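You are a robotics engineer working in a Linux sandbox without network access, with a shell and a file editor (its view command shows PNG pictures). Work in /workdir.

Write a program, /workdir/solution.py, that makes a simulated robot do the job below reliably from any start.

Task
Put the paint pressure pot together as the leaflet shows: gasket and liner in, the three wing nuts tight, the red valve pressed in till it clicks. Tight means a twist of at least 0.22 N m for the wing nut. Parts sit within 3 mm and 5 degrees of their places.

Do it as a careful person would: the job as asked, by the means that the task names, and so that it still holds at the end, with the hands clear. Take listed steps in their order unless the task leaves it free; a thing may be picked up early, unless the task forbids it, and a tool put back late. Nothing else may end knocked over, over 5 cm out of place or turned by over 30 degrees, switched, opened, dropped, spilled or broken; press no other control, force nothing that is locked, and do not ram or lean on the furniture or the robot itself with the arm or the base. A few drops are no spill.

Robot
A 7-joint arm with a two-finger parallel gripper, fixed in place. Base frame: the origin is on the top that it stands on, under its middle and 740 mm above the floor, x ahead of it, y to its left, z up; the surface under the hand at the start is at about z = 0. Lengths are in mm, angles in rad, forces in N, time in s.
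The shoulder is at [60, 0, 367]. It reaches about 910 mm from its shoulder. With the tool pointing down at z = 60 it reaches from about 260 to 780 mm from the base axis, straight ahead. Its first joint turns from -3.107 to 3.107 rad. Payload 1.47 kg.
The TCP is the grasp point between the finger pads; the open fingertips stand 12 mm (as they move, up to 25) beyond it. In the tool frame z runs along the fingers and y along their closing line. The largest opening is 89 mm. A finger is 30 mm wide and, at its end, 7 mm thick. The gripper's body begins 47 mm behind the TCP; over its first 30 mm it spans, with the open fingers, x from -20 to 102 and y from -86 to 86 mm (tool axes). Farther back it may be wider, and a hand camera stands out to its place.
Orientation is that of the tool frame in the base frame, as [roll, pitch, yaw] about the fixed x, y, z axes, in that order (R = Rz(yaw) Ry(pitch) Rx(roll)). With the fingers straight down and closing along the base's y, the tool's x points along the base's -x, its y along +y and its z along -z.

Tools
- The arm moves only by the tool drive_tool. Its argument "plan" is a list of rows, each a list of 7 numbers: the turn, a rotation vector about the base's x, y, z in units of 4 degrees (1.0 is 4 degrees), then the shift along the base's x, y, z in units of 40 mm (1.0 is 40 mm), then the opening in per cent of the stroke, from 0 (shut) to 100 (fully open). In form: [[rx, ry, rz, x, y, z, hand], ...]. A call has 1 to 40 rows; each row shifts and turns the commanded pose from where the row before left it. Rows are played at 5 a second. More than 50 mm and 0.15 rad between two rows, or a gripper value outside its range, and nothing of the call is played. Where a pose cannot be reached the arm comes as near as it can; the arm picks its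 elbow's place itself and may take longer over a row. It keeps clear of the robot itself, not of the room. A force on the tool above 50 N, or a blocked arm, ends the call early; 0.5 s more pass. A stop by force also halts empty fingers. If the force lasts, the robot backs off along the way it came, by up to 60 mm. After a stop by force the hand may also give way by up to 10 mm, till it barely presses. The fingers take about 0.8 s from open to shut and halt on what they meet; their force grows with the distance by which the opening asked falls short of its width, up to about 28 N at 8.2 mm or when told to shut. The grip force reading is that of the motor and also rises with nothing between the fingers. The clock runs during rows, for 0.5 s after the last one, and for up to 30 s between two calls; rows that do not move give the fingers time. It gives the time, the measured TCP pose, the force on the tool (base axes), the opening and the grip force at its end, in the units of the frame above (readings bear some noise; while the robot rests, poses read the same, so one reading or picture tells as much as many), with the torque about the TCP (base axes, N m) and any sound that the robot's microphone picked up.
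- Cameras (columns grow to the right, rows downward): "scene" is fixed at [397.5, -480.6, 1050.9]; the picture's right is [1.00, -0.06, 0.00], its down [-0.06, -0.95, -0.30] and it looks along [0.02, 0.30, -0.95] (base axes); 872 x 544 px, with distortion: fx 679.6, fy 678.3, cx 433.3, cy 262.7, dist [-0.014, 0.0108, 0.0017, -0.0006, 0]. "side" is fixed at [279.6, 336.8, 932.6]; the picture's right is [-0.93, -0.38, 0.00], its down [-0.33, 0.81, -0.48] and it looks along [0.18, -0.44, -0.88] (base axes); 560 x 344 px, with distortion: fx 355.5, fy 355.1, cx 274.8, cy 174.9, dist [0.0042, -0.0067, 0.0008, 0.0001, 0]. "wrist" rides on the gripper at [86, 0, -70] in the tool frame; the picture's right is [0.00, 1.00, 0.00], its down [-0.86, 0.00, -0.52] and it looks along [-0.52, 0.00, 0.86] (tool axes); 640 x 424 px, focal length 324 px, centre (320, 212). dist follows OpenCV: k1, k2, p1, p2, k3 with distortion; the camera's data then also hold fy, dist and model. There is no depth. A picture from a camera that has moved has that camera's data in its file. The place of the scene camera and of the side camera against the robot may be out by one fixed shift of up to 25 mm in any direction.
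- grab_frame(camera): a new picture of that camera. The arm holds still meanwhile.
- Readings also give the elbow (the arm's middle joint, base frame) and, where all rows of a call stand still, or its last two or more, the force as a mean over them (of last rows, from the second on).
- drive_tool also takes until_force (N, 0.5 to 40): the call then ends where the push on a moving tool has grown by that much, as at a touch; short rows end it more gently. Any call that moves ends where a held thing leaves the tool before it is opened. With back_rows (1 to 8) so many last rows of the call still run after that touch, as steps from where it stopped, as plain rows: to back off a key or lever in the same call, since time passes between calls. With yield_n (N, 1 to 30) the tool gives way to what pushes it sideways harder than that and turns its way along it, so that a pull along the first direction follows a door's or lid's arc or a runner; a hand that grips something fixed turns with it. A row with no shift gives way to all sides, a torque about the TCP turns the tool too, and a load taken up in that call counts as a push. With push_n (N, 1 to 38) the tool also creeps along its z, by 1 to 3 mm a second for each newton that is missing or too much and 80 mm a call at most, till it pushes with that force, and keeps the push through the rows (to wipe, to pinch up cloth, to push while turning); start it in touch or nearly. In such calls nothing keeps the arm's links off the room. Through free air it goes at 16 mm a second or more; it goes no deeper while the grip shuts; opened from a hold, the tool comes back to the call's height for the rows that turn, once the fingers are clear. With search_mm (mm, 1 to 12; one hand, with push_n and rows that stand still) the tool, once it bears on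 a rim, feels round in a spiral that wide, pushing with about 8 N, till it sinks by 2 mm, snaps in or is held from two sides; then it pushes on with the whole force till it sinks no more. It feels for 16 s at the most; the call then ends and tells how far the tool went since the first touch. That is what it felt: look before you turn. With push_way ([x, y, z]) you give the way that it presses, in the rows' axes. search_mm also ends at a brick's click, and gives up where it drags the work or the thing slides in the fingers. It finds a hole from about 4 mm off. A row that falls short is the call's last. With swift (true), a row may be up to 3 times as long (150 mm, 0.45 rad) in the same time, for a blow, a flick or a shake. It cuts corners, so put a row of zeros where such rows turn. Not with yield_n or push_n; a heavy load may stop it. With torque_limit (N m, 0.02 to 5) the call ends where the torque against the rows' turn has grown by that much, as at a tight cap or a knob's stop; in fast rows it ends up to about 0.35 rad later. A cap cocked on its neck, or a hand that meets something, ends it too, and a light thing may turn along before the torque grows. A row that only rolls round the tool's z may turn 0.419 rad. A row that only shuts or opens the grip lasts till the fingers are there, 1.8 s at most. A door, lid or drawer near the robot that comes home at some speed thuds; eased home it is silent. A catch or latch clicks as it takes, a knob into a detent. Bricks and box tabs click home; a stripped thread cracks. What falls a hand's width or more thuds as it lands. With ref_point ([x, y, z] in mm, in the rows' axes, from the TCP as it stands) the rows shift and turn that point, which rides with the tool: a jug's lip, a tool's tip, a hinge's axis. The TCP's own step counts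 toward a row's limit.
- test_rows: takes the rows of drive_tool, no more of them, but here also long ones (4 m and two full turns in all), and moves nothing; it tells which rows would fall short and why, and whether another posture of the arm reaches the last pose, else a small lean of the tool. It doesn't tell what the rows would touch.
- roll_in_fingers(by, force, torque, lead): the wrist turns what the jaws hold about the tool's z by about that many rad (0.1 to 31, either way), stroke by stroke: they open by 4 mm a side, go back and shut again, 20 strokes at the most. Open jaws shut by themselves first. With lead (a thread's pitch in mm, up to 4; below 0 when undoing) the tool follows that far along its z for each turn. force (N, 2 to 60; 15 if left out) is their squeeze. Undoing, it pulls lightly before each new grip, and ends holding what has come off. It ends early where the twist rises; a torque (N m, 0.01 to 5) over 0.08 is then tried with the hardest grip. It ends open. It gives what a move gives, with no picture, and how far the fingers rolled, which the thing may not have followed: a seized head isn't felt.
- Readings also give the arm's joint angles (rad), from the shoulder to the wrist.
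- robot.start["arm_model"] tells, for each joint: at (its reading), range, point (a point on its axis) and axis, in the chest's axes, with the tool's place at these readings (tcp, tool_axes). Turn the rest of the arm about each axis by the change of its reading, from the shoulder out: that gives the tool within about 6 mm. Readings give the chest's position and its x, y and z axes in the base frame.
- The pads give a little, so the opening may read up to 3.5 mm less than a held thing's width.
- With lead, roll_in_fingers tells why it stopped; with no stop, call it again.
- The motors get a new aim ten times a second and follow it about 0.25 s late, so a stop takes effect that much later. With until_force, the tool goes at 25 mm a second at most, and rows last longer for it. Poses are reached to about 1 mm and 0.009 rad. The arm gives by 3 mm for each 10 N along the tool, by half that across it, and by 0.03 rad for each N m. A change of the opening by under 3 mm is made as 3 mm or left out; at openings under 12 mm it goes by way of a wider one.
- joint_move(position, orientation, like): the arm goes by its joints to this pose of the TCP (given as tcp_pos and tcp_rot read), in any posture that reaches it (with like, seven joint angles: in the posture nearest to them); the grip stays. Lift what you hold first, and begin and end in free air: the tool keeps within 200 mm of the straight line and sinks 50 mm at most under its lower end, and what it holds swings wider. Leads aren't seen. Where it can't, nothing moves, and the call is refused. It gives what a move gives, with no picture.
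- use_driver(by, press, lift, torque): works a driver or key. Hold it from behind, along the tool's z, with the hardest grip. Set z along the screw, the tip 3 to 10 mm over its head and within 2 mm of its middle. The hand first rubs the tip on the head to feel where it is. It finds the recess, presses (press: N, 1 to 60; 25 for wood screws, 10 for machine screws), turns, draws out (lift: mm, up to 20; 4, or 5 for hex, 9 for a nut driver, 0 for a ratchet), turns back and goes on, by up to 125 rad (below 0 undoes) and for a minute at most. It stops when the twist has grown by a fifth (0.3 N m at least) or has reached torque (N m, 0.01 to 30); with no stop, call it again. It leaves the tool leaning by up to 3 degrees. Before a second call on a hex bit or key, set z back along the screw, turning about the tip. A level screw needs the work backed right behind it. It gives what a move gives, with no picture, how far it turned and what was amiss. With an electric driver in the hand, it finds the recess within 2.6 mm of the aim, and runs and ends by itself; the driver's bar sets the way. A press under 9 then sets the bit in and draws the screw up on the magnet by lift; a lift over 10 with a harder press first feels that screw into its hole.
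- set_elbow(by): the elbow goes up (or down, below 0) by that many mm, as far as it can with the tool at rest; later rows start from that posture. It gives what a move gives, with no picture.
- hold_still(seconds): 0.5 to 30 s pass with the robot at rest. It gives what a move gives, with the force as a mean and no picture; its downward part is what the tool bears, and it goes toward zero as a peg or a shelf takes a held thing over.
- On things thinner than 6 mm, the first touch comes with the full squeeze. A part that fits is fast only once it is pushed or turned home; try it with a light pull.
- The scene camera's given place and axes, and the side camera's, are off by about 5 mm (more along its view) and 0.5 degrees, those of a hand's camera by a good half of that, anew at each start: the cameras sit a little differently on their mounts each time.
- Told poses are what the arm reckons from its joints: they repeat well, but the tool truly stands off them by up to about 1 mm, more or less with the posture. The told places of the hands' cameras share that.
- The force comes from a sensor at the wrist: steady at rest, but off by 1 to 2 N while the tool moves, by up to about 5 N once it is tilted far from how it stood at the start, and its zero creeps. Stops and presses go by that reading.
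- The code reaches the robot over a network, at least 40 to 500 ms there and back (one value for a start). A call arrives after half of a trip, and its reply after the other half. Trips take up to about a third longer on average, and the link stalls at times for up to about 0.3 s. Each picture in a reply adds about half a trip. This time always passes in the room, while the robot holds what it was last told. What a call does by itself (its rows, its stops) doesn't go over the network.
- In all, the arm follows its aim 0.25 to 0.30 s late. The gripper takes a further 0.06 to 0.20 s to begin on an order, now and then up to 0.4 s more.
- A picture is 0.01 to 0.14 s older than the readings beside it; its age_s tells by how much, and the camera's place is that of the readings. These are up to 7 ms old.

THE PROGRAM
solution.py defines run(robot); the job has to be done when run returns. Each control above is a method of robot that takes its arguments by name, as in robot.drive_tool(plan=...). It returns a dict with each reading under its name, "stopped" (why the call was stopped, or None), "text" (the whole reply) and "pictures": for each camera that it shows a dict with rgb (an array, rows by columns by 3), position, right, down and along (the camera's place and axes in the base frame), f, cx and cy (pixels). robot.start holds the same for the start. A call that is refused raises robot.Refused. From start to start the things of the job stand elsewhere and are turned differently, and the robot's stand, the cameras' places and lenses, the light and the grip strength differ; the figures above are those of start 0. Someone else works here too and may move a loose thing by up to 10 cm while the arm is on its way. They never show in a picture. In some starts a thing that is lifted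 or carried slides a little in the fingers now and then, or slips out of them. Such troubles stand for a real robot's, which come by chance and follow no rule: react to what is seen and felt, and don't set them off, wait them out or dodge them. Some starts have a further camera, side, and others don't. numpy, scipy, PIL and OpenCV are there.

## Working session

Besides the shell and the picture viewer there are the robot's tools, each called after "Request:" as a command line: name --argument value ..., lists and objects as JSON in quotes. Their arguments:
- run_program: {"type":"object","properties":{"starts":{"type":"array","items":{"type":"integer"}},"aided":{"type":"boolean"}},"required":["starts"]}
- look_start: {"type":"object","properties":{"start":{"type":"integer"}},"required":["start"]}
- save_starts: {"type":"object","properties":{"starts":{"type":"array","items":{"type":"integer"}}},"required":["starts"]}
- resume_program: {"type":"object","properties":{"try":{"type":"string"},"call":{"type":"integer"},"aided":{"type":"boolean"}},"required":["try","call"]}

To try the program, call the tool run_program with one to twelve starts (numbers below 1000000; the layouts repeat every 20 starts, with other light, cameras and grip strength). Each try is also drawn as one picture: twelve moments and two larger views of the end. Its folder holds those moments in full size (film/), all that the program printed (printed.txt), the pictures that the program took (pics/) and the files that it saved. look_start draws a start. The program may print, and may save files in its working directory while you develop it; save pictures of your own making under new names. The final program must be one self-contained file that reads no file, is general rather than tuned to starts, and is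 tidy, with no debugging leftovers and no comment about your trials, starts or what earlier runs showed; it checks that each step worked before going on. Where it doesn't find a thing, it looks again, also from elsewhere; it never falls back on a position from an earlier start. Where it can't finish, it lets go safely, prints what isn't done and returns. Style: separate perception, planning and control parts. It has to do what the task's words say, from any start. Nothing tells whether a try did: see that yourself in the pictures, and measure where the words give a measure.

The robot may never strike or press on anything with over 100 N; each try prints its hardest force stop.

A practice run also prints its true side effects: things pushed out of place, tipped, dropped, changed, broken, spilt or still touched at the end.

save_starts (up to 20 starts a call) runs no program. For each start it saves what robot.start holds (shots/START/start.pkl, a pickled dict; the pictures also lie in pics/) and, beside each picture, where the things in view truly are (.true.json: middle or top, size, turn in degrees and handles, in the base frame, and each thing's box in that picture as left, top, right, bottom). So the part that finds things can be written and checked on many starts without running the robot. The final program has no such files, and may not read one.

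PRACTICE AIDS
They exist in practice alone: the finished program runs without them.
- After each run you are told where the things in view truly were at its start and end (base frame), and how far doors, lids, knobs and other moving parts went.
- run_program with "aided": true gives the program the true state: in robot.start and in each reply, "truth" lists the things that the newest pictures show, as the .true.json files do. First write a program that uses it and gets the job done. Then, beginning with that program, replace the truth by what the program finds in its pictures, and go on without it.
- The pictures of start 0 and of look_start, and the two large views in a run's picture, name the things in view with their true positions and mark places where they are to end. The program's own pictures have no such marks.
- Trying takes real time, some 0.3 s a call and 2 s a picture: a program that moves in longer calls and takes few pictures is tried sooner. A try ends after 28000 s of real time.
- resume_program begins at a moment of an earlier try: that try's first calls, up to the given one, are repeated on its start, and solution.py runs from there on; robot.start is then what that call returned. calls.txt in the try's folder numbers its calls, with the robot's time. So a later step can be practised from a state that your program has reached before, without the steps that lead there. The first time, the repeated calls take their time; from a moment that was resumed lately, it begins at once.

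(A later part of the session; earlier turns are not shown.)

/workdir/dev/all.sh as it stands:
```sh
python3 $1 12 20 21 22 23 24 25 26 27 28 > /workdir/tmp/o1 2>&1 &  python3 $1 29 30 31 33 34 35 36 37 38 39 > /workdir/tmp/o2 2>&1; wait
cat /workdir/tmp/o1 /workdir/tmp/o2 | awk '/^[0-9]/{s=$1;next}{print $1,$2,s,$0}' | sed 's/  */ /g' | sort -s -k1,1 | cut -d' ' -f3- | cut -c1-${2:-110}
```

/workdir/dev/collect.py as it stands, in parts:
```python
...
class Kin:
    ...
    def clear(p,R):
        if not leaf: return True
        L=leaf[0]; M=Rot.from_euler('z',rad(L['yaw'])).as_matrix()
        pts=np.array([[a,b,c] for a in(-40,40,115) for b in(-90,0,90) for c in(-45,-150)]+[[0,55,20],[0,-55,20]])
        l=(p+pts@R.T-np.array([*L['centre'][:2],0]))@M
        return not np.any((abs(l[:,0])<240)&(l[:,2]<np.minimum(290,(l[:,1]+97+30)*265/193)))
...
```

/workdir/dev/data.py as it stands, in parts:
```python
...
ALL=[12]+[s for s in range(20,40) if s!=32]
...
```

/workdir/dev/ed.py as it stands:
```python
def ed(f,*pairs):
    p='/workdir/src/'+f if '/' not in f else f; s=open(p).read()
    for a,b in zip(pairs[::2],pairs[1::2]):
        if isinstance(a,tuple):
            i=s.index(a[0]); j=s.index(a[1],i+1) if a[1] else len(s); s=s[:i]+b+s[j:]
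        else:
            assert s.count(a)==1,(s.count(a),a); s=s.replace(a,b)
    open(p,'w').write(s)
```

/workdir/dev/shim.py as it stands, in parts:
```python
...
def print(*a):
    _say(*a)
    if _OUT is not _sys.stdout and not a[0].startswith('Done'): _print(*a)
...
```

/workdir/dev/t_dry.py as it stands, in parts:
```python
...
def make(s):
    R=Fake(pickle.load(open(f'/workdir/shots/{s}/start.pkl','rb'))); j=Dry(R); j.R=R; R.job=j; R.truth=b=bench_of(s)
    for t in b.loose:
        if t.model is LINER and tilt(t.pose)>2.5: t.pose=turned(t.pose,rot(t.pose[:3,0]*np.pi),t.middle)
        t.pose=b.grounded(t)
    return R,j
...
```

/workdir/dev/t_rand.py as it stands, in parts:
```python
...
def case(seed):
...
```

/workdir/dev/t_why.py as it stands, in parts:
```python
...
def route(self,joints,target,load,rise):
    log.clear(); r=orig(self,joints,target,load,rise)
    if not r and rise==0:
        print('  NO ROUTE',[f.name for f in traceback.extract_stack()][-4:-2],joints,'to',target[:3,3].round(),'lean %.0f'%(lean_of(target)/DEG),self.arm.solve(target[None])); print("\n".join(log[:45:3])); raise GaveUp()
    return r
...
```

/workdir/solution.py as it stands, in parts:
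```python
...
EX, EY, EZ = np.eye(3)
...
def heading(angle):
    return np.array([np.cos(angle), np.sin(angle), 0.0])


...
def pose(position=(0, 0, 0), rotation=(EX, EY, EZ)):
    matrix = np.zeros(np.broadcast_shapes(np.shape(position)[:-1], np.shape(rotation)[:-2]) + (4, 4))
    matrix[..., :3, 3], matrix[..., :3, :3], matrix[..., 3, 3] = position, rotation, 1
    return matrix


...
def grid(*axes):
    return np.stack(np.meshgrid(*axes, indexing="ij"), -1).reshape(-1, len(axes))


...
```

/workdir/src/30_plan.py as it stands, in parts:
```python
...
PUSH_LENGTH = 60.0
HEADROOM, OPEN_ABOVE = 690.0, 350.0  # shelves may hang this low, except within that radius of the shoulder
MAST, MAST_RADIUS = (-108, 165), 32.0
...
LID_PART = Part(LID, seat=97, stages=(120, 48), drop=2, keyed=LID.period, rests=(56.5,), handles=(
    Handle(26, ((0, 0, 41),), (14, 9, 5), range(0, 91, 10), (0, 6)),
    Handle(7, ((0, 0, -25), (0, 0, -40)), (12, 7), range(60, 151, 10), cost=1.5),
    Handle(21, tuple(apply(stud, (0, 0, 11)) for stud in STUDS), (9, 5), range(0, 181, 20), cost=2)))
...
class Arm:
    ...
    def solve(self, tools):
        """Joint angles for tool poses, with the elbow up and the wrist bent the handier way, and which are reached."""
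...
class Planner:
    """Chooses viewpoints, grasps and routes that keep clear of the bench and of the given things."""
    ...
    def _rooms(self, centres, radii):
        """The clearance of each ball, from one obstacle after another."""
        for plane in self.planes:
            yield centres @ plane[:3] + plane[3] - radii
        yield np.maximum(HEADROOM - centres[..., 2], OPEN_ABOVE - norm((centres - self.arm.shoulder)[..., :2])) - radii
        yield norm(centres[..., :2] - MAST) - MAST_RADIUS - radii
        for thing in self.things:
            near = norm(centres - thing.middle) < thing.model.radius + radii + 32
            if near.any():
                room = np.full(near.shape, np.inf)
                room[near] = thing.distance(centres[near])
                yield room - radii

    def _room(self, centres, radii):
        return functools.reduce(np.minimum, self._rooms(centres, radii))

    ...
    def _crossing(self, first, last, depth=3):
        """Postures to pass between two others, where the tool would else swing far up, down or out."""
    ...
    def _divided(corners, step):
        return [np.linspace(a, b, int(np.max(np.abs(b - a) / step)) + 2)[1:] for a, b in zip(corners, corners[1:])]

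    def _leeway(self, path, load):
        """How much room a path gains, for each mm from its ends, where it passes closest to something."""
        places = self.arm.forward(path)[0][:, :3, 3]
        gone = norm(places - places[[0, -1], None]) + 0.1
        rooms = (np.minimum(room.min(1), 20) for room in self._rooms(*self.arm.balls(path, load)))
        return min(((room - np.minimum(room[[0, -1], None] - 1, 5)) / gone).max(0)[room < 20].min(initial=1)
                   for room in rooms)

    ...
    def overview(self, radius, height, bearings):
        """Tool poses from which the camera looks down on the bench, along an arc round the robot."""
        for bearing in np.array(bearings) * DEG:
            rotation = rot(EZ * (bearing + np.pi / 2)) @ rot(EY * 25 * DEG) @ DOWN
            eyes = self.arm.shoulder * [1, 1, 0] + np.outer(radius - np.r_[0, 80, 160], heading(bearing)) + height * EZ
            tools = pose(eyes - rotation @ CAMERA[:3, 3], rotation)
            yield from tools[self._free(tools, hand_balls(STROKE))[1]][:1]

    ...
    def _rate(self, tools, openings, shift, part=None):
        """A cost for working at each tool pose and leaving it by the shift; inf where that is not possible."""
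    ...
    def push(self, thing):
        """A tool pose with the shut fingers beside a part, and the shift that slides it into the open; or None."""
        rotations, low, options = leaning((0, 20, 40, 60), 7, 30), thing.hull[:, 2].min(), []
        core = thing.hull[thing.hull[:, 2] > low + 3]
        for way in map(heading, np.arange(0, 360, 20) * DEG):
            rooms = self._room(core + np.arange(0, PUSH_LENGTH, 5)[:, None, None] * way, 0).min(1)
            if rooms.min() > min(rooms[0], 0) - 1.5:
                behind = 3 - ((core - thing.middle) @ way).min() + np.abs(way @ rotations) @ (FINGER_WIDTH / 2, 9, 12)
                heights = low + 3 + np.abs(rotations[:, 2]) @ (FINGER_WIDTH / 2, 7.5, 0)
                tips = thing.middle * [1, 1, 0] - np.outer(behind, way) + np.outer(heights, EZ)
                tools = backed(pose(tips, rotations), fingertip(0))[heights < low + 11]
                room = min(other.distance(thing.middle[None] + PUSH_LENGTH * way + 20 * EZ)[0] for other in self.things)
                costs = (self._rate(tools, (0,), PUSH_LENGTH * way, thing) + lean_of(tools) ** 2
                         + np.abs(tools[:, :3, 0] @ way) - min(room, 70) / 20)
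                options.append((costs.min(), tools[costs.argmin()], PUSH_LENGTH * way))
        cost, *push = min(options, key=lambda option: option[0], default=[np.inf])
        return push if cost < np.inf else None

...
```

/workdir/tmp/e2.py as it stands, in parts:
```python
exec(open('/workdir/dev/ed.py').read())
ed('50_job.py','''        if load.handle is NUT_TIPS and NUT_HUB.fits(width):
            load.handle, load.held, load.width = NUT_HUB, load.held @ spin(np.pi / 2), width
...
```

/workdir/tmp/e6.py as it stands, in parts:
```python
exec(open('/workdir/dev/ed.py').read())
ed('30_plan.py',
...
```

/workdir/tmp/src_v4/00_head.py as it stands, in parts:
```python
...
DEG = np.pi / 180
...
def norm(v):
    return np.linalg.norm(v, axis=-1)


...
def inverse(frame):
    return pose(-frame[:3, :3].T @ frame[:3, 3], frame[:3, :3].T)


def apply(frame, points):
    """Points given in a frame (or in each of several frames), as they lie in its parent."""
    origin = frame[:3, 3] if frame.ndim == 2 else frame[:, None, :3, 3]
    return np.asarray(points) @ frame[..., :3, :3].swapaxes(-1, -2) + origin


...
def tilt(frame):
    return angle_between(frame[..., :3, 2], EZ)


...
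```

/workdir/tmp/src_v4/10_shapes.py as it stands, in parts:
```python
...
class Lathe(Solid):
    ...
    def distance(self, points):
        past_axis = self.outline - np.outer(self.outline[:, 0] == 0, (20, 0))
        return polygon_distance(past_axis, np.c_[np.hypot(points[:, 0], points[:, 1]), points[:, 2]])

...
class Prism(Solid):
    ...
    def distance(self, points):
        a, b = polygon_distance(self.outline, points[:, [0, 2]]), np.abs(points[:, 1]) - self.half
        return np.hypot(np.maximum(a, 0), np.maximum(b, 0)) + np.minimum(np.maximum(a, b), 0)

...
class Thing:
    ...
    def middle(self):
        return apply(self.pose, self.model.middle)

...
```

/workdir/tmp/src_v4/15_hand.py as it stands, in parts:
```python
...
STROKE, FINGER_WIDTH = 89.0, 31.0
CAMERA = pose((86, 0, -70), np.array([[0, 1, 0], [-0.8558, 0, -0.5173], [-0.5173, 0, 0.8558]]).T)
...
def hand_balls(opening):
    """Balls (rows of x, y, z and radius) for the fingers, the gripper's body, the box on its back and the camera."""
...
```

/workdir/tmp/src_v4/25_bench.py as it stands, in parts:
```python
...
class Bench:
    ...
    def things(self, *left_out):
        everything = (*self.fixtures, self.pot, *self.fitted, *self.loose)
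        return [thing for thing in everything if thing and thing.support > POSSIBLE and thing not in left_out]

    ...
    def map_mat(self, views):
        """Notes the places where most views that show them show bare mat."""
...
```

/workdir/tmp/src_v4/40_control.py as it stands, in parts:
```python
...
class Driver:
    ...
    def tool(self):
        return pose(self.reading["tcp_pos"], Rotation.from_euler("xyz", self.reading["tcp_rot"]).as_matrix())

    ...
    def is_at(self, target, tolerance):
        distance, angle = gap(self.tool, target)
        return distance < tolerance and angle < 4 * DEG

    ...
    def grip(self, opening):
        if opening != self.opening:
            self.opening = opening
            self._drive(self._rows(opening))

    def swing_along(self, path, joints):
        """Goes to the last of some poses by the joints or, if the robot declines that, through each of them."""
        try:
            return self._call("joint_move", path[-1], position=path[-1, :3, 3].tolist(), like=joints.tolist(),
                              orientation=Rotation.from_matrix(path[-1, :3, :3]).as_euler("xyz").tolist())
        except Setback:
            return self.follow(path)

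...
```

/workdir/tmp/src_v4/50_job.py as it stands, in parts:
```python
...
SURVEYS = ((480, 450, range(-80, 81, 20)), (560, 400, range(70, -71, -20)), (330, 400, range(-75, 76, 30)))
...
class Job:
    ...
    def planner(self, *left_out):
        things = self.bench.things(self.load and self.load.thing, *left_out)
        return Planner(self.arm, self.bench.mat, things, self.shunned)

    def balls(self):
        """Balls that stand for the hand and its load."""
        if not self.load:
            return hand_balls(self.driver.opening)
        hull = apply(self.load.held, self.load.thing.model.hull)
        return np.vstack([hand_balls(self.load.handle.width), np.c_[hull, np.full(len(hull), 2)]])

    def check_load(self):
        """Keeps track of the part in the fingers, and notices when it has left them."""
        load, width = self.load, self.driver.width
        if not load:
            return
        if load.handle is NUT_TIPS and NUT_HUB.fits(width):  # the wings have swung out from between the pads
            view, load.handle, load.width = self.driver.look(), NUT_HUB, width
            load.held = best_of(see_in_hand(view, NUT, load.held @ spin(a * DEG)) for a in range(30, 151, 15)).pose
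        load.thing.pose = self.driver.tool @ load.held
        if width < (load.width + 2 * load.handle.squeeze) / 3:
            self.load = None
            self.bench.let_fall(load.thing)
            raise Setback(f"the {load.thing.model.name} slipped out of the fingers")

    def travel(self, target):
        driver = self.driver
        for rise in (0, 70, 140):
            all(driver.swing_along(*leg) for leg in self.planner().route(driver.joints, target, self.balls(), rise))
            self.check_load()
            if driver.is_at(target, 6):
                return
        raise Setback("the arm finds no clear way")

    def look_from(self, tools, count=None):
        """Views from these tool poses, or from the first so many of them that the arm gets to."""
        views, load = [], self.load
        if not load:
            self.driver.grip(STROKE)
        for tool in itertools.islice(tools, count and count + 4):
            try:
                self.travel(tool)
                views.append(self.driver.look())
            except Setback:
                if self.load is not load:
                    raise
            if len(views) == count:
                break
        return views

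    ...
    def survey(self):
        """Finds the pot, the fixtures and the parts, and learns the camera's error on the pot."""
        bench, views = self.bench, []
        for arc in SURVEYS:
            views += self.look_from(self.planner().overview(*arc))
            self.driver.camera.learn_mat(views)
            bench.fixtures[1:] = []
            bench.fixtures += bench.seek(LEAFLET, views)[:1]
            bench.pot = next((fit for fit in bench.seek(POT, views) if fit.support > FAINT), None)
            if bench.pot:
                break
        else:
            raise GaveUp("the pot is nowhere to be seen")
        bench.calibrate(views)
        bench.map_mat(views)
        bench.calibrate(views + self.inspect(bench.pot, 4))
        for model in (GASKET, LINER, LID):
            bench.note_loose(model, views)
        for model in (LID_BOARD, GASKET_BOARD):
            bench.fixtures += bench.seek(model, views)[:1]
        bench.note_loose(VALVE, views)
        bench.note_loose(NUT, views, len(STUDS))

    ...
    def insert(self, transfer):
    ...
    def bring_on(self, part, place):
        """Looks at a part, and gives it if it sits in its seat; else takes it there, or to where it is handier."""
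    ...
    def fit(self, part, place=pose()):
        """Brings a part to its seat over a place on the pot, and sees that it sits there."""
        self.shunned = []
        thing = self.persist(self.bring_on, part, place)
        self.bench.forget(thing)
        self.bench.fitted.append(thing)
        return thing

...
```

```bash
cd /workdir && python3 - <<'E'
exec(open('dev/ed.py').read())
ed('50_job.py',
'''            all(driver.swing_along(*leg) for leg in self.planner().route(driver.joints, target, self.balls(), rise))
            self.check_load()
            if driver.is_at(target, 6):
                return
''','''            legs = self.planner().route(driver.joints, target, self.balls(), rise)
            all(driver.swing_along(*leg) for leg in legs)
            self.check_load()
            if driver.is_at(target, 6):
                return
            if not legs:
                break
''')
E
cd dev; cat > /tmp/t.py <<'E'
import sys; sys.path.insert(0,'/workdir/dev')
from t_rand import *
for seed in (89,75,40):
    R,j,part,t,place,o=case(seed); P=j.planner(t); pot=j.bench.pot; L=inverse(pot.pose)@t.pose
    print(o,'pot',pot.middle,'valve',t.middle,'local',apply(inverse(pot.pose),t.middle),'axis',L[:3,2],'dist',pot.distance(t.hull).min())
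    def rate(tools,openings,shift,part=None):
        b=hand_balls(0); c=apply(tools,b[:,:3]); a=P._room(c,b[:,3]).min(1); p=(t.distance(c.reshape(-1,3)).reshape(c.shape[:2])-b[:,3]).min(1)
        r=Planner._rate(P,tools,openings,shift,part); print('  ',shift.round(),len(tools),(a>0).sum(),a.max().round(1),((a>0)&(p>0)).sum(),(r<9).sum()); return r
    P._rate=rate; P.push(t)
E
python3 /tmp/t.py
```

```text
89 valve 37 dr T86 z12 pot54 r450 pot [ 441.   -120.     67.75] valve [ 494.98 -114.6    22.03] local [-39.86 -36.8   22.03] axis [-0.96  0.28  0.07] dist 3.4059794984386826e-07
   [60.  0.  0.] 66 0 -6.3 0 0
   [56. 21.  0.] 66 0 -10.6 0 0
   [46. 39.  0.] 66 0 -8.1 0 0
   [30. 52.  0.] 66 0 -7.8 0 0
   [10. 59.  0.] 66 1 2.6 1 0
   [-10.  59.   0.] 66 3 4.4 3 0
   [-30.  52.   0.] 66 2 5.4 2 0
   [-10. -59.   0.] 66 9 8.2 9 0
   [ 10. -59.   0.] 66 9 5.8 9 0
   [ 30. -52.   0.] 66 4 2.2 4 0
   [ 46. -39.   0.] 66 0 -3.6 0 0
   [ 56. -21.   0.] 66 0 -5.1 0 0
75 valve 33 dr T86 z13 pot51 r521 pot [530.   -42.    67.75] valve [580.1  -35.32  22.03] local [-16.11  47.91  22.03] axis [-0.99 -0.13  0.07] dist 3.405979782655777e-07
   [60.  0.  0.] 66 0 -6.3 0 0
   [56. 21.  0.] 66 0 -5.9 0 0
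   [46. 39.  0.] 66 0 -4.1 0 0
   [30. 52.  0.] 66 0 -1.0 0 0
   [10. 59.  0.] 66 4 2.2 4 0
   [-10.  59.   0.] 66 5 3.9 5 0
   [-10. -59.   0.] 66 2 3.0 2 0
   [ 10. -59.   0.] 66 0 -1.0 0 0
   [ 30. -52.   0.] 66 0 -4.5 0 0
   [ 46. -39.   0.] 66 0 -7.8 0 0
   [ 56. -21.   0.] 66 0 -5.1 0 0
40 valve 30 dr T86 z12 pot59 r365 pot [436.   -92.    67.75] valve [423.04 -34.64  22.03] local [31.4  49.72 22.03] axis [0.64 0.77 0.07] dist 3.405979782655777e-07
   [60.  0.  0.] 66 4 3.7 4 0
   [56. 21.  0.] 66 4 2.2 4 2
   [46. 39.  0.] 66 0 -1.0 0 0
   [30. 52.  0.] 66 0 -5.0 0 0
   [10. 59.  0.] 66 0 -5.1 0 0
   [-10.  59.   0.] 66 0 -5.1 0 0
   [-30.  52.   0.] 66 0 -5.1 0 0
   [-46.  39.   0.] 66 0 -3.7 0 0
   [-56.  21.   0.] 66 2 2.2 2 0
   [-60.   0.   0.] 66 6 4.5 6 0
   [-56. -21.   0.] 66 9 8.6 9 2
```

```bash
cd /workdir && sed -i 's/leaning((0, 20, 40, 60), 7, 30)/leaning(range(0, 61, 15), 3, 20)/' src/30_plan.py && cd dev && (timeout 500 python3 t_rand.py - 89 75 40 > ../tmp/o1 2>&1 & 
cat > /tmp/t.py <<'E'
import sys; sys.path.insert(0,'/workdir/dev')
from t_rand import *
R,j,part,t,place,o=case(114)
for k in range(4):
    print(k,t.middle,tilt(t.pose)/DEG,[(u.model.name,round(float(u.distance(t.middle[None])[0]))) for u in j.bench.things(t) if u.distance(t.middle[None])[0]<70],flush=True)
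    try: j.bring_on(part,place)
    except Setback as e: print(e)
print(R.notes)
E
timeout 500 python3 /tmp/t.py > ../tmp/o2 2>&1; wait); cat ../tmp/o1 ../tmp/o2 | cut -c1-250
```

```text
89 valve 37 dr T86 z12 pot54 r450 25rad (0.5, 'pot') top 172  ['valve:w20 c1.4 36/50'] 17s
75 valve 33 dr T86 z13 pot51 r521 59rad (14.1, 'wing nut') top 0 ['9x the valve lies where the hand cannot get at it.'] ['STOP'] 118s
40 valve 30 dr T86 z12 pot59 r365 16rad (-0.1, 'pot') top 269  ['valve:w20 c1.8 36/50'] 8s
0 [542.51 247.37   9.  ] 90.00040137402415 [('lid board', 36), ('pot', 48), ('valve', 19)]
1 [600.  10.   9.] 90.00040137402415 []
2 [496.77 294.95 137.4 ] 0.0 [('pot', 2), ('gasket', 42), ('liner', 37), ('lid', 19)]
the wing nut lies where the hand cannot get at it
3 [496.77 294.95  10.9 ] 0.0 [('pot', -2), ('liner', 28), ('lid', 58)]
the wing nut lies where the hand cannot get at it
['wing nut:w22 c4.7 21/21', 'wing nut:w37 c5.4 10/80']
```

```bash
cd /workdir/dev && sh all.sh t_dry.py 200; awk 'length>120' ../src/*.py
```

```text
Still running in the background as job /tmp/bash_jobs.1000/35ec1c23923c (pid 8181).
```

```bash
cd /workdir; sleep 30; cat tmp/o1 tmp/o2 | sed 's/  */ /g' | cut -c1-200
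```

```text
12
 dry [0, 4, 4, 4, 8, 8, 6] 137 123 rad (-2.9, 'lid board', 'lid') (188, 'nuts') ['lid:w7 c4.2 60/68'] 156s
20
 dry [0, 4, 4, 4, 8, 8, 6] 113 99 rad (9.4, 'wing nut', 'valve') (176, 'nuts') ['wing nut:w4 c2.8 30/30'] 114s
21
 dry [8, 4, 4, 4, 8, 8, 6] 129 105 rad (9.1, 'lid', 'nuts') (374, 'nuts') [] 34s
22
 dry [8, 4, 4, 4, 8, 8, 6] 116 100 rad (8.3, 'wing nut', 'valve') (202, 'nuts') [] 36s
23
 dry [8, 4, 4, 4, 8, 8, 6] 122 109 rad (7.1, 'pot', 'liner') (200, 'gasket') [] 32s
24
 dry [8, 4, 4, 4, 8, 8, 6] 123 101 rad (10.5, "robot's foot", 'gasket') (181, 'lid') [] 35s
25
 dry [8, 4, 4, 4, 8, 8, 6] 128 102 rad (7.0, 'lid', 'nuts') (197, 'nuts') [] 38s
26
 dry [8, 4, 4, 4, 8, 8, 6] 120 104 rad (7.0, 'lid board', 'valve') (181, 'lid') [] 35s
27
 dry [8, 4, 4, 4, 8, 8, 6] 127 121 rad (9.2, 'lid', 'nuts') (171, 'nuts') ['lid:w26 c2.4 42/70'] 36s
28
 dry [8, 4, 4, 4, 8, 8, 6] 127 118 rad (6.9, 'pot', 'liner') (195, 'nuts') [] 36s
29
 dry [8, 4, 4, 4, 8, 8, 6] 120 103 rad (10.3, 'lid', 'nuts') (189, 'valve') [] 34s
30
 dry [8, 4, 4, 4, 8, 8, 6] 123 108 rad (8.2, 'pot', 'gasket') (208, 'nuts') [] 32s
31
 dry [0, 4, 4, 4, 8, 8, 6] 111 105 rad (10.8, 'lid board', 'nuts') (217, 'nuts') [] 129s
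33
 dry [8, 4, 4, 4, 8, 8, 6] 117 102 rad (7.5, 'liner', 'gasket') (205, 'nuts') [] 34s
34
 dry [8, 4, 4, 4, 8, 8, 6] 121 109 rad (10.6, 'pot', 'liner') (211, 'nuts') [] 34s
35
 dry [8, 4, 4, 4, 8, 8, 6] 118 107 rad (11.3, 'pot', 'liner') (210, 'nuts') [] 33s
36
 dry [0, 4, 4, 4, 8, 8, 6] 123 117 rad (7.0, 'pot', 'liner') (240, 'nuts') ['wing nut:w37 c5.7 10/90', 'SINK'] 133s
```

```bash
cd /workdir/dev; kill -- -$(cat /tmp/bash_jobs.1000/35ec1c23923c/pid); cat > /tmp/t.py <<'E'
import sys; sys.path.insert(0,'/workdir/dev'); sys.argv=sys.argv[:1]
from t_why import *
for s in ALL:
    R,j=make(s); P=j.planner(); T=next(P.overview(*SURVEYS[0])); q=j.driver.joints; last=j.arm.solve(T[None])[0][0]
    legs=P._divided([q,*P._crossing(q,last),last],0.03); log.clear(); v=P._leeway(np.vstack([q,*legs]),hand_balls(STROKE)); print(s,'%.2f'%v,q.round(1),j.driver.tool[:3,3].round(),*(log if v<.1 else []))
E
python3 /tmp/t.py | sed 's/  */ /g' | cut -c1-250
```

```text
12 -0.03 [-1.8 -0.9 1.2 2.2 0.8 1.4 2.2] [453. -95. 328.] obst 1(1 planes) i 13/75 at [435. -96. 393.] room -5.6 ends [20. 20.] ball [347. -25. 626.] r70 q [-1.4 -0.8 0.9 2.3 0.6 1.3 2.4] top 409
20 -0.04 [ 1.7 -0.5 -1.1 2.1 -0.5 1.3 -2.3] [444. 168. 358.] obst 1(1 planes) i 70/150 at [ 411. -130. 381.] room -6.3 ends [10.4 20. ] ball [343. -88. 626.] r70 q [ 0.4 -0.4 -0.6 2.2 -0.4 1.3 -0.2] top 381
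21 0.09 [-1.1 -0.2 0.6 2.2 0.1 1.2 2.6] [ 439. -174. 357.] obst 1(1 planes) i 9/21 at [ 321. -258. 353.] room 18.7 ends [16.1 20. ] ball [ 311. -187. 601.] r70 q [-1. -0.3 0.3 2.3 -0.1 1.3 2.4] top 357
22 0.02 [ 0.9 -0.5 0.1 2.3 0.1 1.3 -2.2] [234. 280. 398.] obst 1(1 planes) i 90/145 at [ 356. -125. 364.] room 8.6 ends [ 2.3 20. ] ball [325. -60. 611.] r70 q [-0.3 -0.4 0.1 2.4 -0.2 1.4 0.5] top 398
23 1.00 [-0.6 -0.2 0. 2.2 0. 1.1 2.5] [ 399. -234. 338.]
24 0.01 [ 0.8 -0.4 0.1 2.3 0.1 1.2 -2.2] [260. 283. 372.] obst 1(1 planes) i 34/147 at [364. 146. 364.] room 6.9 ends [ 9.3 20. ] ball [298. 135. 613.] r70 q [ 0.4 -0.4 0.1 2.3 -0.1 1.3 -1.2] top 373
25 1.00 [-0.7 -0.2 0.1 2.2 0. 1.2 2.5] [ 393. -245. 352.]
26 0.25 [-1.3 -0.3 0.1 2.1 0. 1.4 1.9] [ 190. -363. 416.]
27 0.10 [ 0.7 -0.2 0. 2. 0. 1.4 -2.4] [371. 268. 420.]
28 0.01 [ 1.2 -0.9 -0.7 2.3 -0.5 1.6 -2.5] [365. 27. 421.] obst 1(1 planes) i 74/155 at [ 327. -162. 418.] room -10.2 ends [-11.6 20. ] ball [ 346. -106. 645.] r55 q [ 0.1 -0.6 -0.4 2.3 -0.5 1.5 -0.3] top 427
29 0.10 [-1. -0.2 0.7 2. 0.1 1.3 2.8] [ 476. -102. 391.] obst 1(1 planes) i 8/24 at [ 382. -210. 376.] room -4.3 ends [-17.6 20. ] ball [ 353. -145. 624.] r70 q [-1. -0.3 0.4 2.2 -0. 1.3 2.5] top 391
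30 0.07 [-0.7 -0.4 0.1 2.2 0. 1.3 2.5] [ 353. -230. 410.] obst 1(1 planes) i 5/15 at [ 288. -268. 384.] room -12.2 ends [-16.4 20. ] ball [ 269. -204. 633.] r70 q [-0.8 -0.4 0. 2.2 -0.1 1.3 2.3] top 411
31 -0.13 [ 1.4 -0.7 -1. 2. -0.6 1.6 -2.6] [464. 5. 421.] obst 1(1 planes) i 5/159 at [461. -11. 426.] room -51.7 ends [-48.2 20. ] ball [390. -45. 672.] r70 q [ 1.4 -0.7 -1. 2. -0.6 1.6 -2.5] top 441
33 1.00 [-0.8 -0.3 0.4 2.3 0.2 1.1 2.7] [ 420. -112. 331.]
34 0.10 [-1. -0.3 0.5 2.2 0.1 1.2 2.6] [ 433. -163. 359.] obst 1(1 planes) i 9/19 at [ 305. -259. 353.] room 19.3 ends [15. 20.] ball [ 299. -188. 601.] r70 q [-1. -0.3 0.3 2.3 -0.1 1.3 2.4] top 358
35 0.08 [-0.7 -0.3 0.1 2.1 0. 1.4 2.5] [ 368. -217. 417.] obst 1(1 planes) i 5/16 at [ 303. -260. 390.] room -16.0 ends [-21.4 20. ] ball [ 281. -197. 640.] r70 q [-0.8 -0.4 0. 2.2 -0.1 1.4 2.4] top 418
36 -0.01 [ 1.3 -1. -1. 2.3 -0.8 1.5 -2.5] [414. -10. 353.] obst 1(1 planes) i 19/206 at [393. -25. 404.] room 0.1 ends [20. 20.] ball [354. -27. 636.] r55 q [ 0.8 -0.8 -0.6 2.4 -0.5 1.3 -2.5] top 406
37 -0.10 [ 1.5 -0.9 -1.1 2.1 -0.7 1.6 -2.5] [462. 13. 383.] obst 1(1 planes) i 19/211 at [439. -4. 443.] room -38.7 ends [-9.9 20. ] ball [395. -13. 674.] r55 q [ 1. -0.7 -0.7 2.2 -0.5 1.4 -2.5] top 448
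38 1.00 [-1. -0.2 0.1 2.3 0. 1.1 2.2] [ 315. -318. 326.]
39 0.11 [-0.8 -0.3 0.6 2.1 0.2 1.3 2.8] [457. -87. 394.]
```

```bash
cd /workdir && python3 - <<'E'
exec(open('dev/ed.py').read())
ed('30_plan.py','690.0, 350.0','700.0, 370.0',
'''        yield np.maximum(HEADROOM - centres[..., 2], OPEN_ABOVE - norm((centres - self.arm.shoulder)[..., :2])) - radii
        yield norm(centres[..., :2] - MAST) - MAST_RADIUS - radii
''','''        yield norm(centres[..., :2] - MAST) - MAST_RADIUS - radii
        if self.mat is not None:
            out = norm(centres[..., :2] - self.arm.shoulder[:2])
            yield np.maximum(HEADROOM - centres[..., 2], OPEN_ABOVE - out) - radii
''')
E
cd dev; cat >> /tmp/t.py <<'E'
for s in (24,38):
  R,j=make(s)
  for b in (j.bench,R.truth):
    j.bench=b; P=j.planner()
    for a in SURVEYS:
        print(s,[ (lambda e:(round(np.arctan2(e[1],e[0])/DEG),round(norm(e[:2]))))(apply(T,CAMERA[:3,3])-j.arm.shoulder) for T in P.overview(*a)])
E
python3 /tmp/t.py | sed 's/  */ /g' | grep -v ' 1.00 ' | cut -c1-250
```

```text
24 [(-80, 480), (-60, 480), (-40, 480), (-20, 480), (0, 480), (20, 480), (40, 480), (60, 480), (80, 480)]
24 []
24 []
24 [(-80, 400), (-60, 480), (-40, 480), (-20, 480), (0, 480), (20, 480), (40, 480), (60, 480), (80, 400)]
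24 [(70, 480), (50, 480), (30, 560), (10, 560), (-10, 560), (-30, 560), (-50, 480), (-70, 480)]
24 [(-75, 330), (-45, 330), (-15, 330), (15, 330), (45, 330), (75, 330)]
38 [(-80, 480), (-60, 480), (-40, 480), (-20, 480), (0, 480), (20, 480), (40, 480), (60, 480), (80, 480)]
38 []
38 []
38 [(-80, 480), (-60, 480), (-40, 480), (-20, 480), (0, 480), (20, 480), (40, 480), (60, 400), (80, 400)]
38 [(70, 400), (50, 480), (30, 480), (10, 560), (-10, 400), (-30, 560), (-50, 560), (-70, 560)]
38 [(-75, 330), (-45, 330), (-15, 330), (15, 330), (45, 330), (75, 330)]
```

```bash
cd /workdir && python3 - <<'E'
exec(open('dev/ed.py').read())
ed('30_plan.py',
'''            eyes = self.arm.shoulder * [1, 1, 0] + np.outer(radius - np.r_[0, 80, 160], heading(bearing)) + height * EZ
            tools = pose(eyes - rotation @ CAMERA[:3, 3], rotation)
''','''            eyes = grid(radius - np.r_[0, 80, 160], height + np.r_[0, 50]) @ [heading(bearing), EZ]
            tools = pose(self.arm.shoulder * [1, 1, 0] + eyes - rotation @ CAMERA[:3, 3], rotation)
''')
E
cd dev; python3 /tmp/t.py | sed 's/  */ /g' | grep -v ' 1.00 ' | cut -c1-150 | head -3;  (python3 t_dry.py 12 20 31 36 > ../tmp/o1 2>&1 & python3 t_dry.py 37 38 39 21 > ../tmp/o2 2>&1; wait); cat ../tmp/o1 ../tmp/o2; awk 'length>120' ../src/*.py; cd ..; sh dev/build.sh; wc solution.py
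```

```text
24 [(-80, 480), (-60, 480), (-40, 480), (-20, 480), (0, 480), (20, 480), (40, 480), (60, 480), (80, 480)]
24 [(70, 560), (50, 560), (30, 560), (10, 560), (-10, 560), (-30, 560), (-50, 560), (-70, 560)]
24 [(-75, 330), (-45, 330), (-15, 330), (15, 330), (45, 330), (75, 330)]
12
  dry [9, 4, 4, 4, 9, 8, 6] 145 132 rad (-2.9, 'lid board', 'lid') (188, 'nuts') ['lid:w7 c4.2 60/68'] 42s
20
  dry [9, 4, 4, 4, 9, 8, 6] 125 108 rad (9.4, 'wing nut', 'valve') (176, 'nuts') ['wing nut:w4 c2.8 30/30'] 39s
31
  dry [9, 4, 4, 4, 9, 8, 6] 126 108 rad (10.8, 'lid board', 'nuts') (217, 'nuts') [] 32s
36
  dry [9, 4, 4, 4, 9, 8, 6] 134 125 rad (7.0, 'pot', 'liner') (240, 'nuts') ['wing nut:w37 c5.7 10/90', 'SINK'] 37s
37
  dry [9, 4, 4, 4, 9, 8, 6] 127 108 rad (11.0, 'lid board', 'valve') (180, 'valve') ['wing nut:w37 c2.8 40/40'] 41s
38
  dry [9, 4, 4, 4, 9, 8, 6] 124 99 rad (8.9, 'lid', 'nuts') (182, 'nuts') [] 37s
39
  dry [9, 4, 4, 4, 9, 8, 6] 126 96 rad (11.3, 'pot', 'liner') (181, 'nuts') [] 32s
21
  dry [9, 4, 4, 4, 9, 8, 6] 129 102 rad (9.1, 'lid', 'nuts') (374, 'nuts') [] 34s
2018 solution.py
  2018  12520 105458 solution.py
```

```bash
cd /workdir && python3 - <<'E'
exec(open('dev/ed.py').read())
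ed('30_plan.py',
'''            eyes = grid(radius - np.r_[0, 80, 160], height + np.r_[0, 50]) @ [heading(bearing), EZ]
''','''            eyes = grid(radius - np.r_[0, 80, 160], [height]) @ [heading(bearing), EZ]
''')
ed('50_job.py','''        bench.map_mat(views)
''','','''            bench.fixtures[1:] = []
''','''            bench.map_mat(views)
            bench.fixtures[1:] = []
''')
E
cd dev; cat > /tmp/t.py <<'E'
import sys; sys.path.insert(0,'/workdir/dev'); sys.argv=sys.argv[:1]
from t_dry import *
R,j=make(12); R.step='x'; j.look_from(j.planner().overview(480,450,[0])); j.bench=R.truth
jm=R.joint_move
def f(**k):
    R.worst=(99,''); a=R.T[:3,3].round(); r=jm(**k)
    if R.worst[0]<5: print(a,R.T[:3,3].round(),R.worst,bool(j.load),j.driver.opening)
    return r
R.joint_move=f; tk=j.take
def take(p,t,tr): print('lift',tr.lift,t.middle,len(t.hull)); tk(p,t,tr); print([(u.model.name,u.distance(t.hull).min().round(1)) for u in j.bench.fixtures])
j.take=take
j.fit(LID_PART)
E
python3 /tmp/t.py; grep -n "hull" ../src/10_shapes.py
```

```text
lift [ 0.  0. 42.] [585.1    2.77  57.47] 627
[("robot's foot", np.float64(394.0)), ('lid board', np.float64(74.3)), ('leaflet', np.float64(39.0)), ('gasket board', np.float64(228.5))]
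[ 411. -316.   38.] [ 411. -316.  128.] (-2.9, 'lid board', 'x') False 89.0
lift [ 0.  0. 42.] [ 360.   -360.     35.86] 627
[("robot's foot", np.float64(259.3)), ('lid board', np.float64(131.5)), ('leaflet', np.float64(417.4)), ('gasket board', np.float64(350.4))]
124:        self.hull = thinned(np.vstack([self.points[self.crease], self.skin]), 2 * step)
205:        return pose((x, y, -(self.hull @ rotation[2]).min()), rotation)
220:    def hull(self):
221:        return apply(self.pose, self.model.hull)
```

```bash
cd /workdir && python3 - <<'E'
exec(open('dev/ed.py').read())
ed('50_job.py','''        if not load:
            self.driver.grip(STROKE)
        for tool in itertools.islice(tools, count and count + 4):
            try:
                self.travel(tool)
''','''        for tool in itertools.islice(tools, count and count + 4):
            try:
                self.travel(tool)
                if not load:
                    self.driver.grip(STROKE)
''')
E
sh dev/build.sh; cat dev/shim.py
```

```text
2018 solution.py


# ---------------- development shim: logging, recording ----------------
import pickle as _pk, time as _tm, traceback as _tb, sys as _sys
np.set_printoptions(suppress=True, precision=1, linewidth=200)
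_NAMES={'pressure pot':(POT,(0,0,68)),'black gasket':(GASKET,(0,0,2.6)),'cup':(LINER,(0,0,45.7)),'pot lid':(LID,(0,10,-8)),'nut':(NUT,(0,0,11.6)),'valve':(VALVE,(0,0,20)),'lid board':(LID_BOARD,(0,0,39)),'gasket board':(GASKET_BOARD,(0,0,8.7)),'leaflet':(LEAFLET,(0,0,133))}
class _Rec:
    def __init__(s, robot):
        s.r, s.start, s.Refused, s.log, s.truth, s.t, s.cpu = robot, robot.start, robot.Refused, [], [], 0, _tm.process_time()
    def __getattr__(s, name):
        def call(**k):
            w = _tm.time()
            try: o = getattr(s.r, name)(**k)
            except s.Refused as e:
                s.log.append((name, k, str(e))); _say('REFUSED', name, e); raise
            s.log.append((name, k, {**o, 'wall': _tm.time() - w, 'pictures': {c: {a: b for a, b in p.items() if a != 'rgb'} for c, p in (o.get('pictures') or {}).items()}}))
            s.t = o.get('time_s', s.t)
            if name == 'grab_frame': s.truth = o.get('truth') or []
            else:
                ex = [l[:170] for l in o['text'].split('\n') if l.split(':')[0] not in ('time_s','tcp_pos','tcp_rot','ft_force','moment','gripper_width','grip_force','joint angles','elbow','chest position','chest axes','mean force','truth') and not l.startswith('joints allow') and 'as much as was asked' not in l and 'stops so far' not in l and 'torque grew' not in l and l.strip()]
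                if ex: _say('  !', name, ex)
            return o
        return call
_R = None
_T0 = _tm.time()
_OUT = _sys.stdout
_print = print
def _say(*a): _print('[%d %.0fs c%.0f w%.0f]' % (len(_R.log), _R.t, _tm.process_time() - _R.cpu, _tm.time() - _T0), *a, flush=True, file=_OUT)
def print(*a):
    _say(*a)
    if _OUT is not _sys.stdout and not a[0].startswith('Done'): _print(*a)
def _desc(t, P=None):
    P = t.pose if P is None else P; s = '%s %s T%.1f Y%.0f s%.2f' % (t.model.name, P[:3, 3], tilt(P) / DEG, np.arctan2(P[1, 0], P[0, 0]) / DEG, t.support)
    c = [(apply(P @ spin(k * 2 * np.pi / 3 * (m is LID)), off) - u['centre'], u) for u in _R.truth for n, (m, off) in _NAMES.items() if m is t.model and u['name'].endswith(n) for k in range(3)]
    if c: e, u = min(c, key=lambda c: norm(c[0])); s += ' | err %s T%s Y%s' % (e, u['tilt'], u['yaw'])
    return s
def _wrap(owner, name, after):
    f = getattr(owner, name) if not isinstance(owner, dict) else owner[name]
    def g(*a, **k):
        r = f(*a, **k); m = after(r, *a, **k)
        if m: _say(name, m)
        return r
    owner.__setitem__(name, g) if isinstance(owner, dict) else setattr(owner, name, g)
def _tr(r, p, part, t, *a): return 'NONE' if r is None else 'w%.0f cost %.2f lean %.0f/%.0f tipz %.1f lift %s goal %s' % (r.handle.width, r.cost, lean_of(t.pose @ r.grasp) / DEG, lean_of(r.goal @ r.grasp) / DEG, apply(r.grasp, EZ * fingertip(r.handle.width))[2], r.lift, r.goal[:3, 3])
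_wrap(Job, 'survey', lambda r, j: 'cam %s %s\n   ' % (j.driver.camera.error[:3, 3], rotvec(j.driver.camera.error[:3, :3]) / DEG) + '\n   '.join(_desc(t).split('|')[0] for t in j.bench.fixtures[1:] + [j.bench.pot] + j.bench.loose))
_wrap(Bench, 'place', lambda r, b, t, v: '%dv ' % len(v) + _desc(t))
_wrap(Bench, 'place_pot', lambda r, b, v, **k: (not r or _VERBOSE) and '%s %dv ' % (r, len(v)) + _desc(b.pot))
_wrap(Bench, 'still_there', lambda r, *a: not r and 'NO')
_wrap(Planner, 'to_seat', _tr); _wrap(Planner, 'to_mat', _tr)
_wrap(globals(), 'see_in_hand', lambda r, v, m, h: 'd %s r %s w%.1f ' % (r.middle - apply(h, m.middle), rotvec(r.pose[:3, :3] @ h[:3, :3].T) / DEG, v.opening) + _desc(r, v.tool @ r.pose))
_wrap(Job, 'take', lambda r, j, *a: 'w %.1f f %.1f' % (j.driver.width, j.driver.reading['grip_force']))
_wrap(Driver, 'move', lambda r, d, t, step=20, **k: (not r or gap(d.tool, t)[0] > 2) and '%s left %s F %s' % (r, (d.tool - t)[:3, 3], d.reading['ft_force']))
_tw = []
_wrap(Driver, 'roll', lambda r, d, *a, **k: _tw.append('%.2f%s%.2f' % (d.joints[6], ':' if r else '!', d.twist)))
def _tight(r, j, *a): m = ' '.join(_tw); _tw.clear(); return m
_wrap(Job, 'tighten', _tight)
_wrap(Job, 'reach_nut', lambda r, j, n: _tw.append('(%.2f:%.2f)' % (j.driver.joints[6], j.driver.twist)))
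_VERBOSE = True
_run = run
def run(robot):
    global _R, _OUT
    if type(robot).__name__ != 'Replay': _OUT = open('trace.txt', 'w')
    _R = _Rec(robot)
    try: _run(_R)
    except Exception: print(_tb.format_exc())
    _say('end')
    if type(robot).__name__ != 'Replay': _pk.dump(({k: v for k, v in robot.start.items() if k != 'pictures'}, _R.log), open('log.pkl', 'wb'))
```

Request:
run_program --starts '[67,81,63,77]' --aided true

```text
start 67: the program ran to its end; ended at 1153 s after 531 calls; force stops 0; side effects: none; picture: runs/027_start67/film.png
truly, at the start (base frame, mm): blue pressure pot middle [468.0, 135.0, 68.0], turned -13.0 degrees; black gasket middle [180.0, 196.0, 20.0], turned -33.0 degrees; white liner cup middle [259.0, 312.0, 54.0], turned -91.0 degrees; pot lid middle [766.0, 277.0, 50.0], turned 144.0 degrees; red relief valve middle [542.0, 16.0, 20.0], turned 164.0 degrees; wing nut middle [853.0, 50.0, 12.0], turned 164.0 degrees; wing nut middle [711.0, 117.0, 20.0], turned 101.0 degrees; wing nut middle [759.0, 62.0, 12.0], turned 78.0 degrees; paint pot leaflet middle [394.0, 489.0, 133.0], turned -1.0 degrees; gasket board middle [205.0, 234.0, 9.0], turned -33.0 degrees
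truly, at the end (base frame, mm): blue pressure pot middle [468.0, 135.0, 68.0], turned -13.0 degrees; black gasket middle [468.0, 136.0, 94.0], turned 161.0 degrees; white liner cup middle [469.0, 135.0, 64.0], turned -140.0 degrees; pot lid middle [471.0, 144.0, 89.0], turned -13.0 degrees; red relief valve middle [468.0, 134.0, 156.0], turned -146.0 degrees; wing nut middle [482.0, 192.0, 130.0], turned 119.0 degrees; wing nut middle [412.0, 119.0, 130.0], turned 104.0 degrees; wing nut middle [510.0, 95.0, 130.0], turned 111.0 degrees; lid board middle [710.0, 192.0, 39.0], turned 1.0 degrees; paint pot leaflet middle [394.0, 489.0, 133.0], turned -1.0 degrees; gasket board middle [205.0, 234.0, 9.0], turned -33.0 degrees
Trying again: the pot is not where it was.

start 81: the program ran to its end; ended at 1234 s after 604 calls; force stops 0; side effects: none; picture: runs/027_start81/film.png
truly, at the start (base frame, mm): blue pressure pot middle [395.0, -88.0, 68.0], turned 38.0 degrees; black gasket middle [189.0, 110.0, 20.0], turned -33.0 degrees; white liner cup middle [251.0, 237.0, 54.0], turned -122.0 degrees; pot lid middle [602.0, -215.0, 70.0], turned 136.0 degrees; red relief valve middle [369.0, -255.0, 20.0], turned 70.0 degrees; wing nut middle [274.0, -42.0, 12.0], turned -13.0 degrees; wing nut middle [496.0, -337.0, 12.0], turned -126.0 degrees; wing nut middle [527.0, -371.0, 12.0], turned -155.0 degrees; paint pot leaflet middle [588.0, 178.0, 133.0], turned -38.0 degrees
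truly, at the end (base frame, mm): blue pressure pot middle [394.0, -89.0, 68.0], turned 38.0 degrees; black gasket middle [394.0, -88.0, 94.0], turned -18.0 degrees; white liner cup middle [395.0, -89.0, 64.0], turned 152.0 degrees; pot lid middle [403.0, -88.0, 89.0], turned -82.0 degrees; red relief valve middle [393.0, -89.0, 156.0], turned 104.0 degrees; wing nut middle [451.0, -80.0, 130.0], turned 112.0 degrees; wing nut middle [372.0, -142.0, 130.0], turned -60.0 degrees; wing nut middle [358.0, -43.0, 130.0], turned 101.0 degrees; paint pot leaflet middle [588.0, 178.0, 133.0], turned -38.0 degrees; lid board middle [618.0, -146.0, 39.0], turned -44.0 degrees
Trying again: the lid has moved.
Trying again: the lid has moved.
Trying again: the fingers did not get round the lid.
Trying again: the fingers did not get round the lid.
Trying again: the wing nut slipped out of the fingers.
Trying again: the arm finds no clear way.
Trying again: the wing nut is caught on something.

start 63: the program ran to its end; ended at 984 s after 486 calls; force stops 0; side effects: none; picture: runs/027_start63/film.png
truly, at the start (base frame, mm): blue pressure pot middle [441.0, -26.0, 68.0], turned -119.0 degrees; black gasket middle [224.0, 196.0, 20.0], turned -66.0 degrees; white liner cup middle [389.0, 144.0, 49.0], turned 98.0 degrees; pot lid middle [646.0, -145.0, 68.0], turned -26.0 degrees; red relief valve middle [411.0, -255.0, 20.0], turned -163.0 degrees; wing nut middle [603.0, -400.0, 12.0], turned -70.0 degrees; wing nut middle [576.0, -279.0, 20.0], turned 55.0 degrees; wing nut middle [625.0, -314.0, 20.0], turned -163.0 degrees
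truly, at the end (base frame, mm): blue pressure pot middle [441.0, -25.0, 68.0], turned -120.0 degrees; black gasket middle [441.0, -26.0, 94.0], turned -176.0 degrees; white liner cup middle [441.0, -25.0, 64.0], turned 71.0 degrees; pot lid middle [440.0, -15.0, 89.0], turned 0.0 degrees; red relief valve middle [440.0, -25.0, 156.0], turned -130.0 degrees; wing nut middle [491.0, -54.0, 130.0], turned -37.0 degrees; wing nut middle [441.0, 33.0, 130.0], turned -53.0 degrees; wing nut middle [391.0, -54.0, 130.0], turned 85.0 degrees; paint pot leaflet middle [641.0, 206.0, 133.0], turned -50.0 degrees; lid board middle [629.0, -226.0, 39.0], turned -45.0 degrees; gasket board middle [266.0, 214.0, 9.0], turned -66.0 degrees
Trying again: the wing nut has moved.
Trying again: the wing nut slipped out of the fingers.
Trying again: the wing nut has moved.
Trying again: the wing nut slipped out of the fingers.

start 77: the program ran to its end; ended at 1007 s after 431 calls; force stops 0; side effects: none; picture: runs/027_start77/film.png
truly, at the start (base frame, mm): blue pressure pot middle [441.0, -120.0, 68.0], turned 143.0 degrees; black gasket middle [194.0, 140.0, 20.0], turned -9.0 degrees; white liner cup middle [425.0, 91.0, 46.0], turned -101.0 degrees; pot lid middle [663.0, -192.0, 70.0], turned -45.0 degrees; red relief valve middle [726.0, -125.0, 20.0], turned 62.0 degrees; wing nut middle [840.0, -263.0, 12.0], turned 55.0 degrees; wing nut middle [554.0, -303.0, 20.0], turned 165.0 degrees; wing nut middle [623.0, -326.0, 20.0], turned 20.0 degrees; paint pot leaflet middle [658.0, 202.0, 133.0], turned -44.0 degrees; gasket board middle [201.0, 185.0, 9.0], turned -9.0 degrees
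truly, at the end (base frame, mm): blue pressure pot middle [440.0, -120.0, 68.0], turned 143.0 degrees; black gasket middle [441.0, -121.0, 94.0], turned -36.0 degrees; white liner cup middle [441.0, -120.0, 64.0], turned -110.0 degrees; pot lid middle [449.0, -122.0, 89.0], turned -97.0 degrees; red relief valve middle [439.0, -121.0, 156.0], turned 9.0 degrees; wing nut middle [498.0, -128.0, 130.0], turned 73.0 degrees; wing nut middle [405.0, -166.0, 130.0], turned 126.0 degrees; wing nut middle [418.0, -67.0, 130.0], turned -83.0 degrees; lid board middle [629.0, -226.0, 39.0], turned -45.0 degrees; paint pot leaflet middle [658.0, 202.0, 133.0], turned -44.0 degrees
Trying again: the valve slipped out of the fingers.
```

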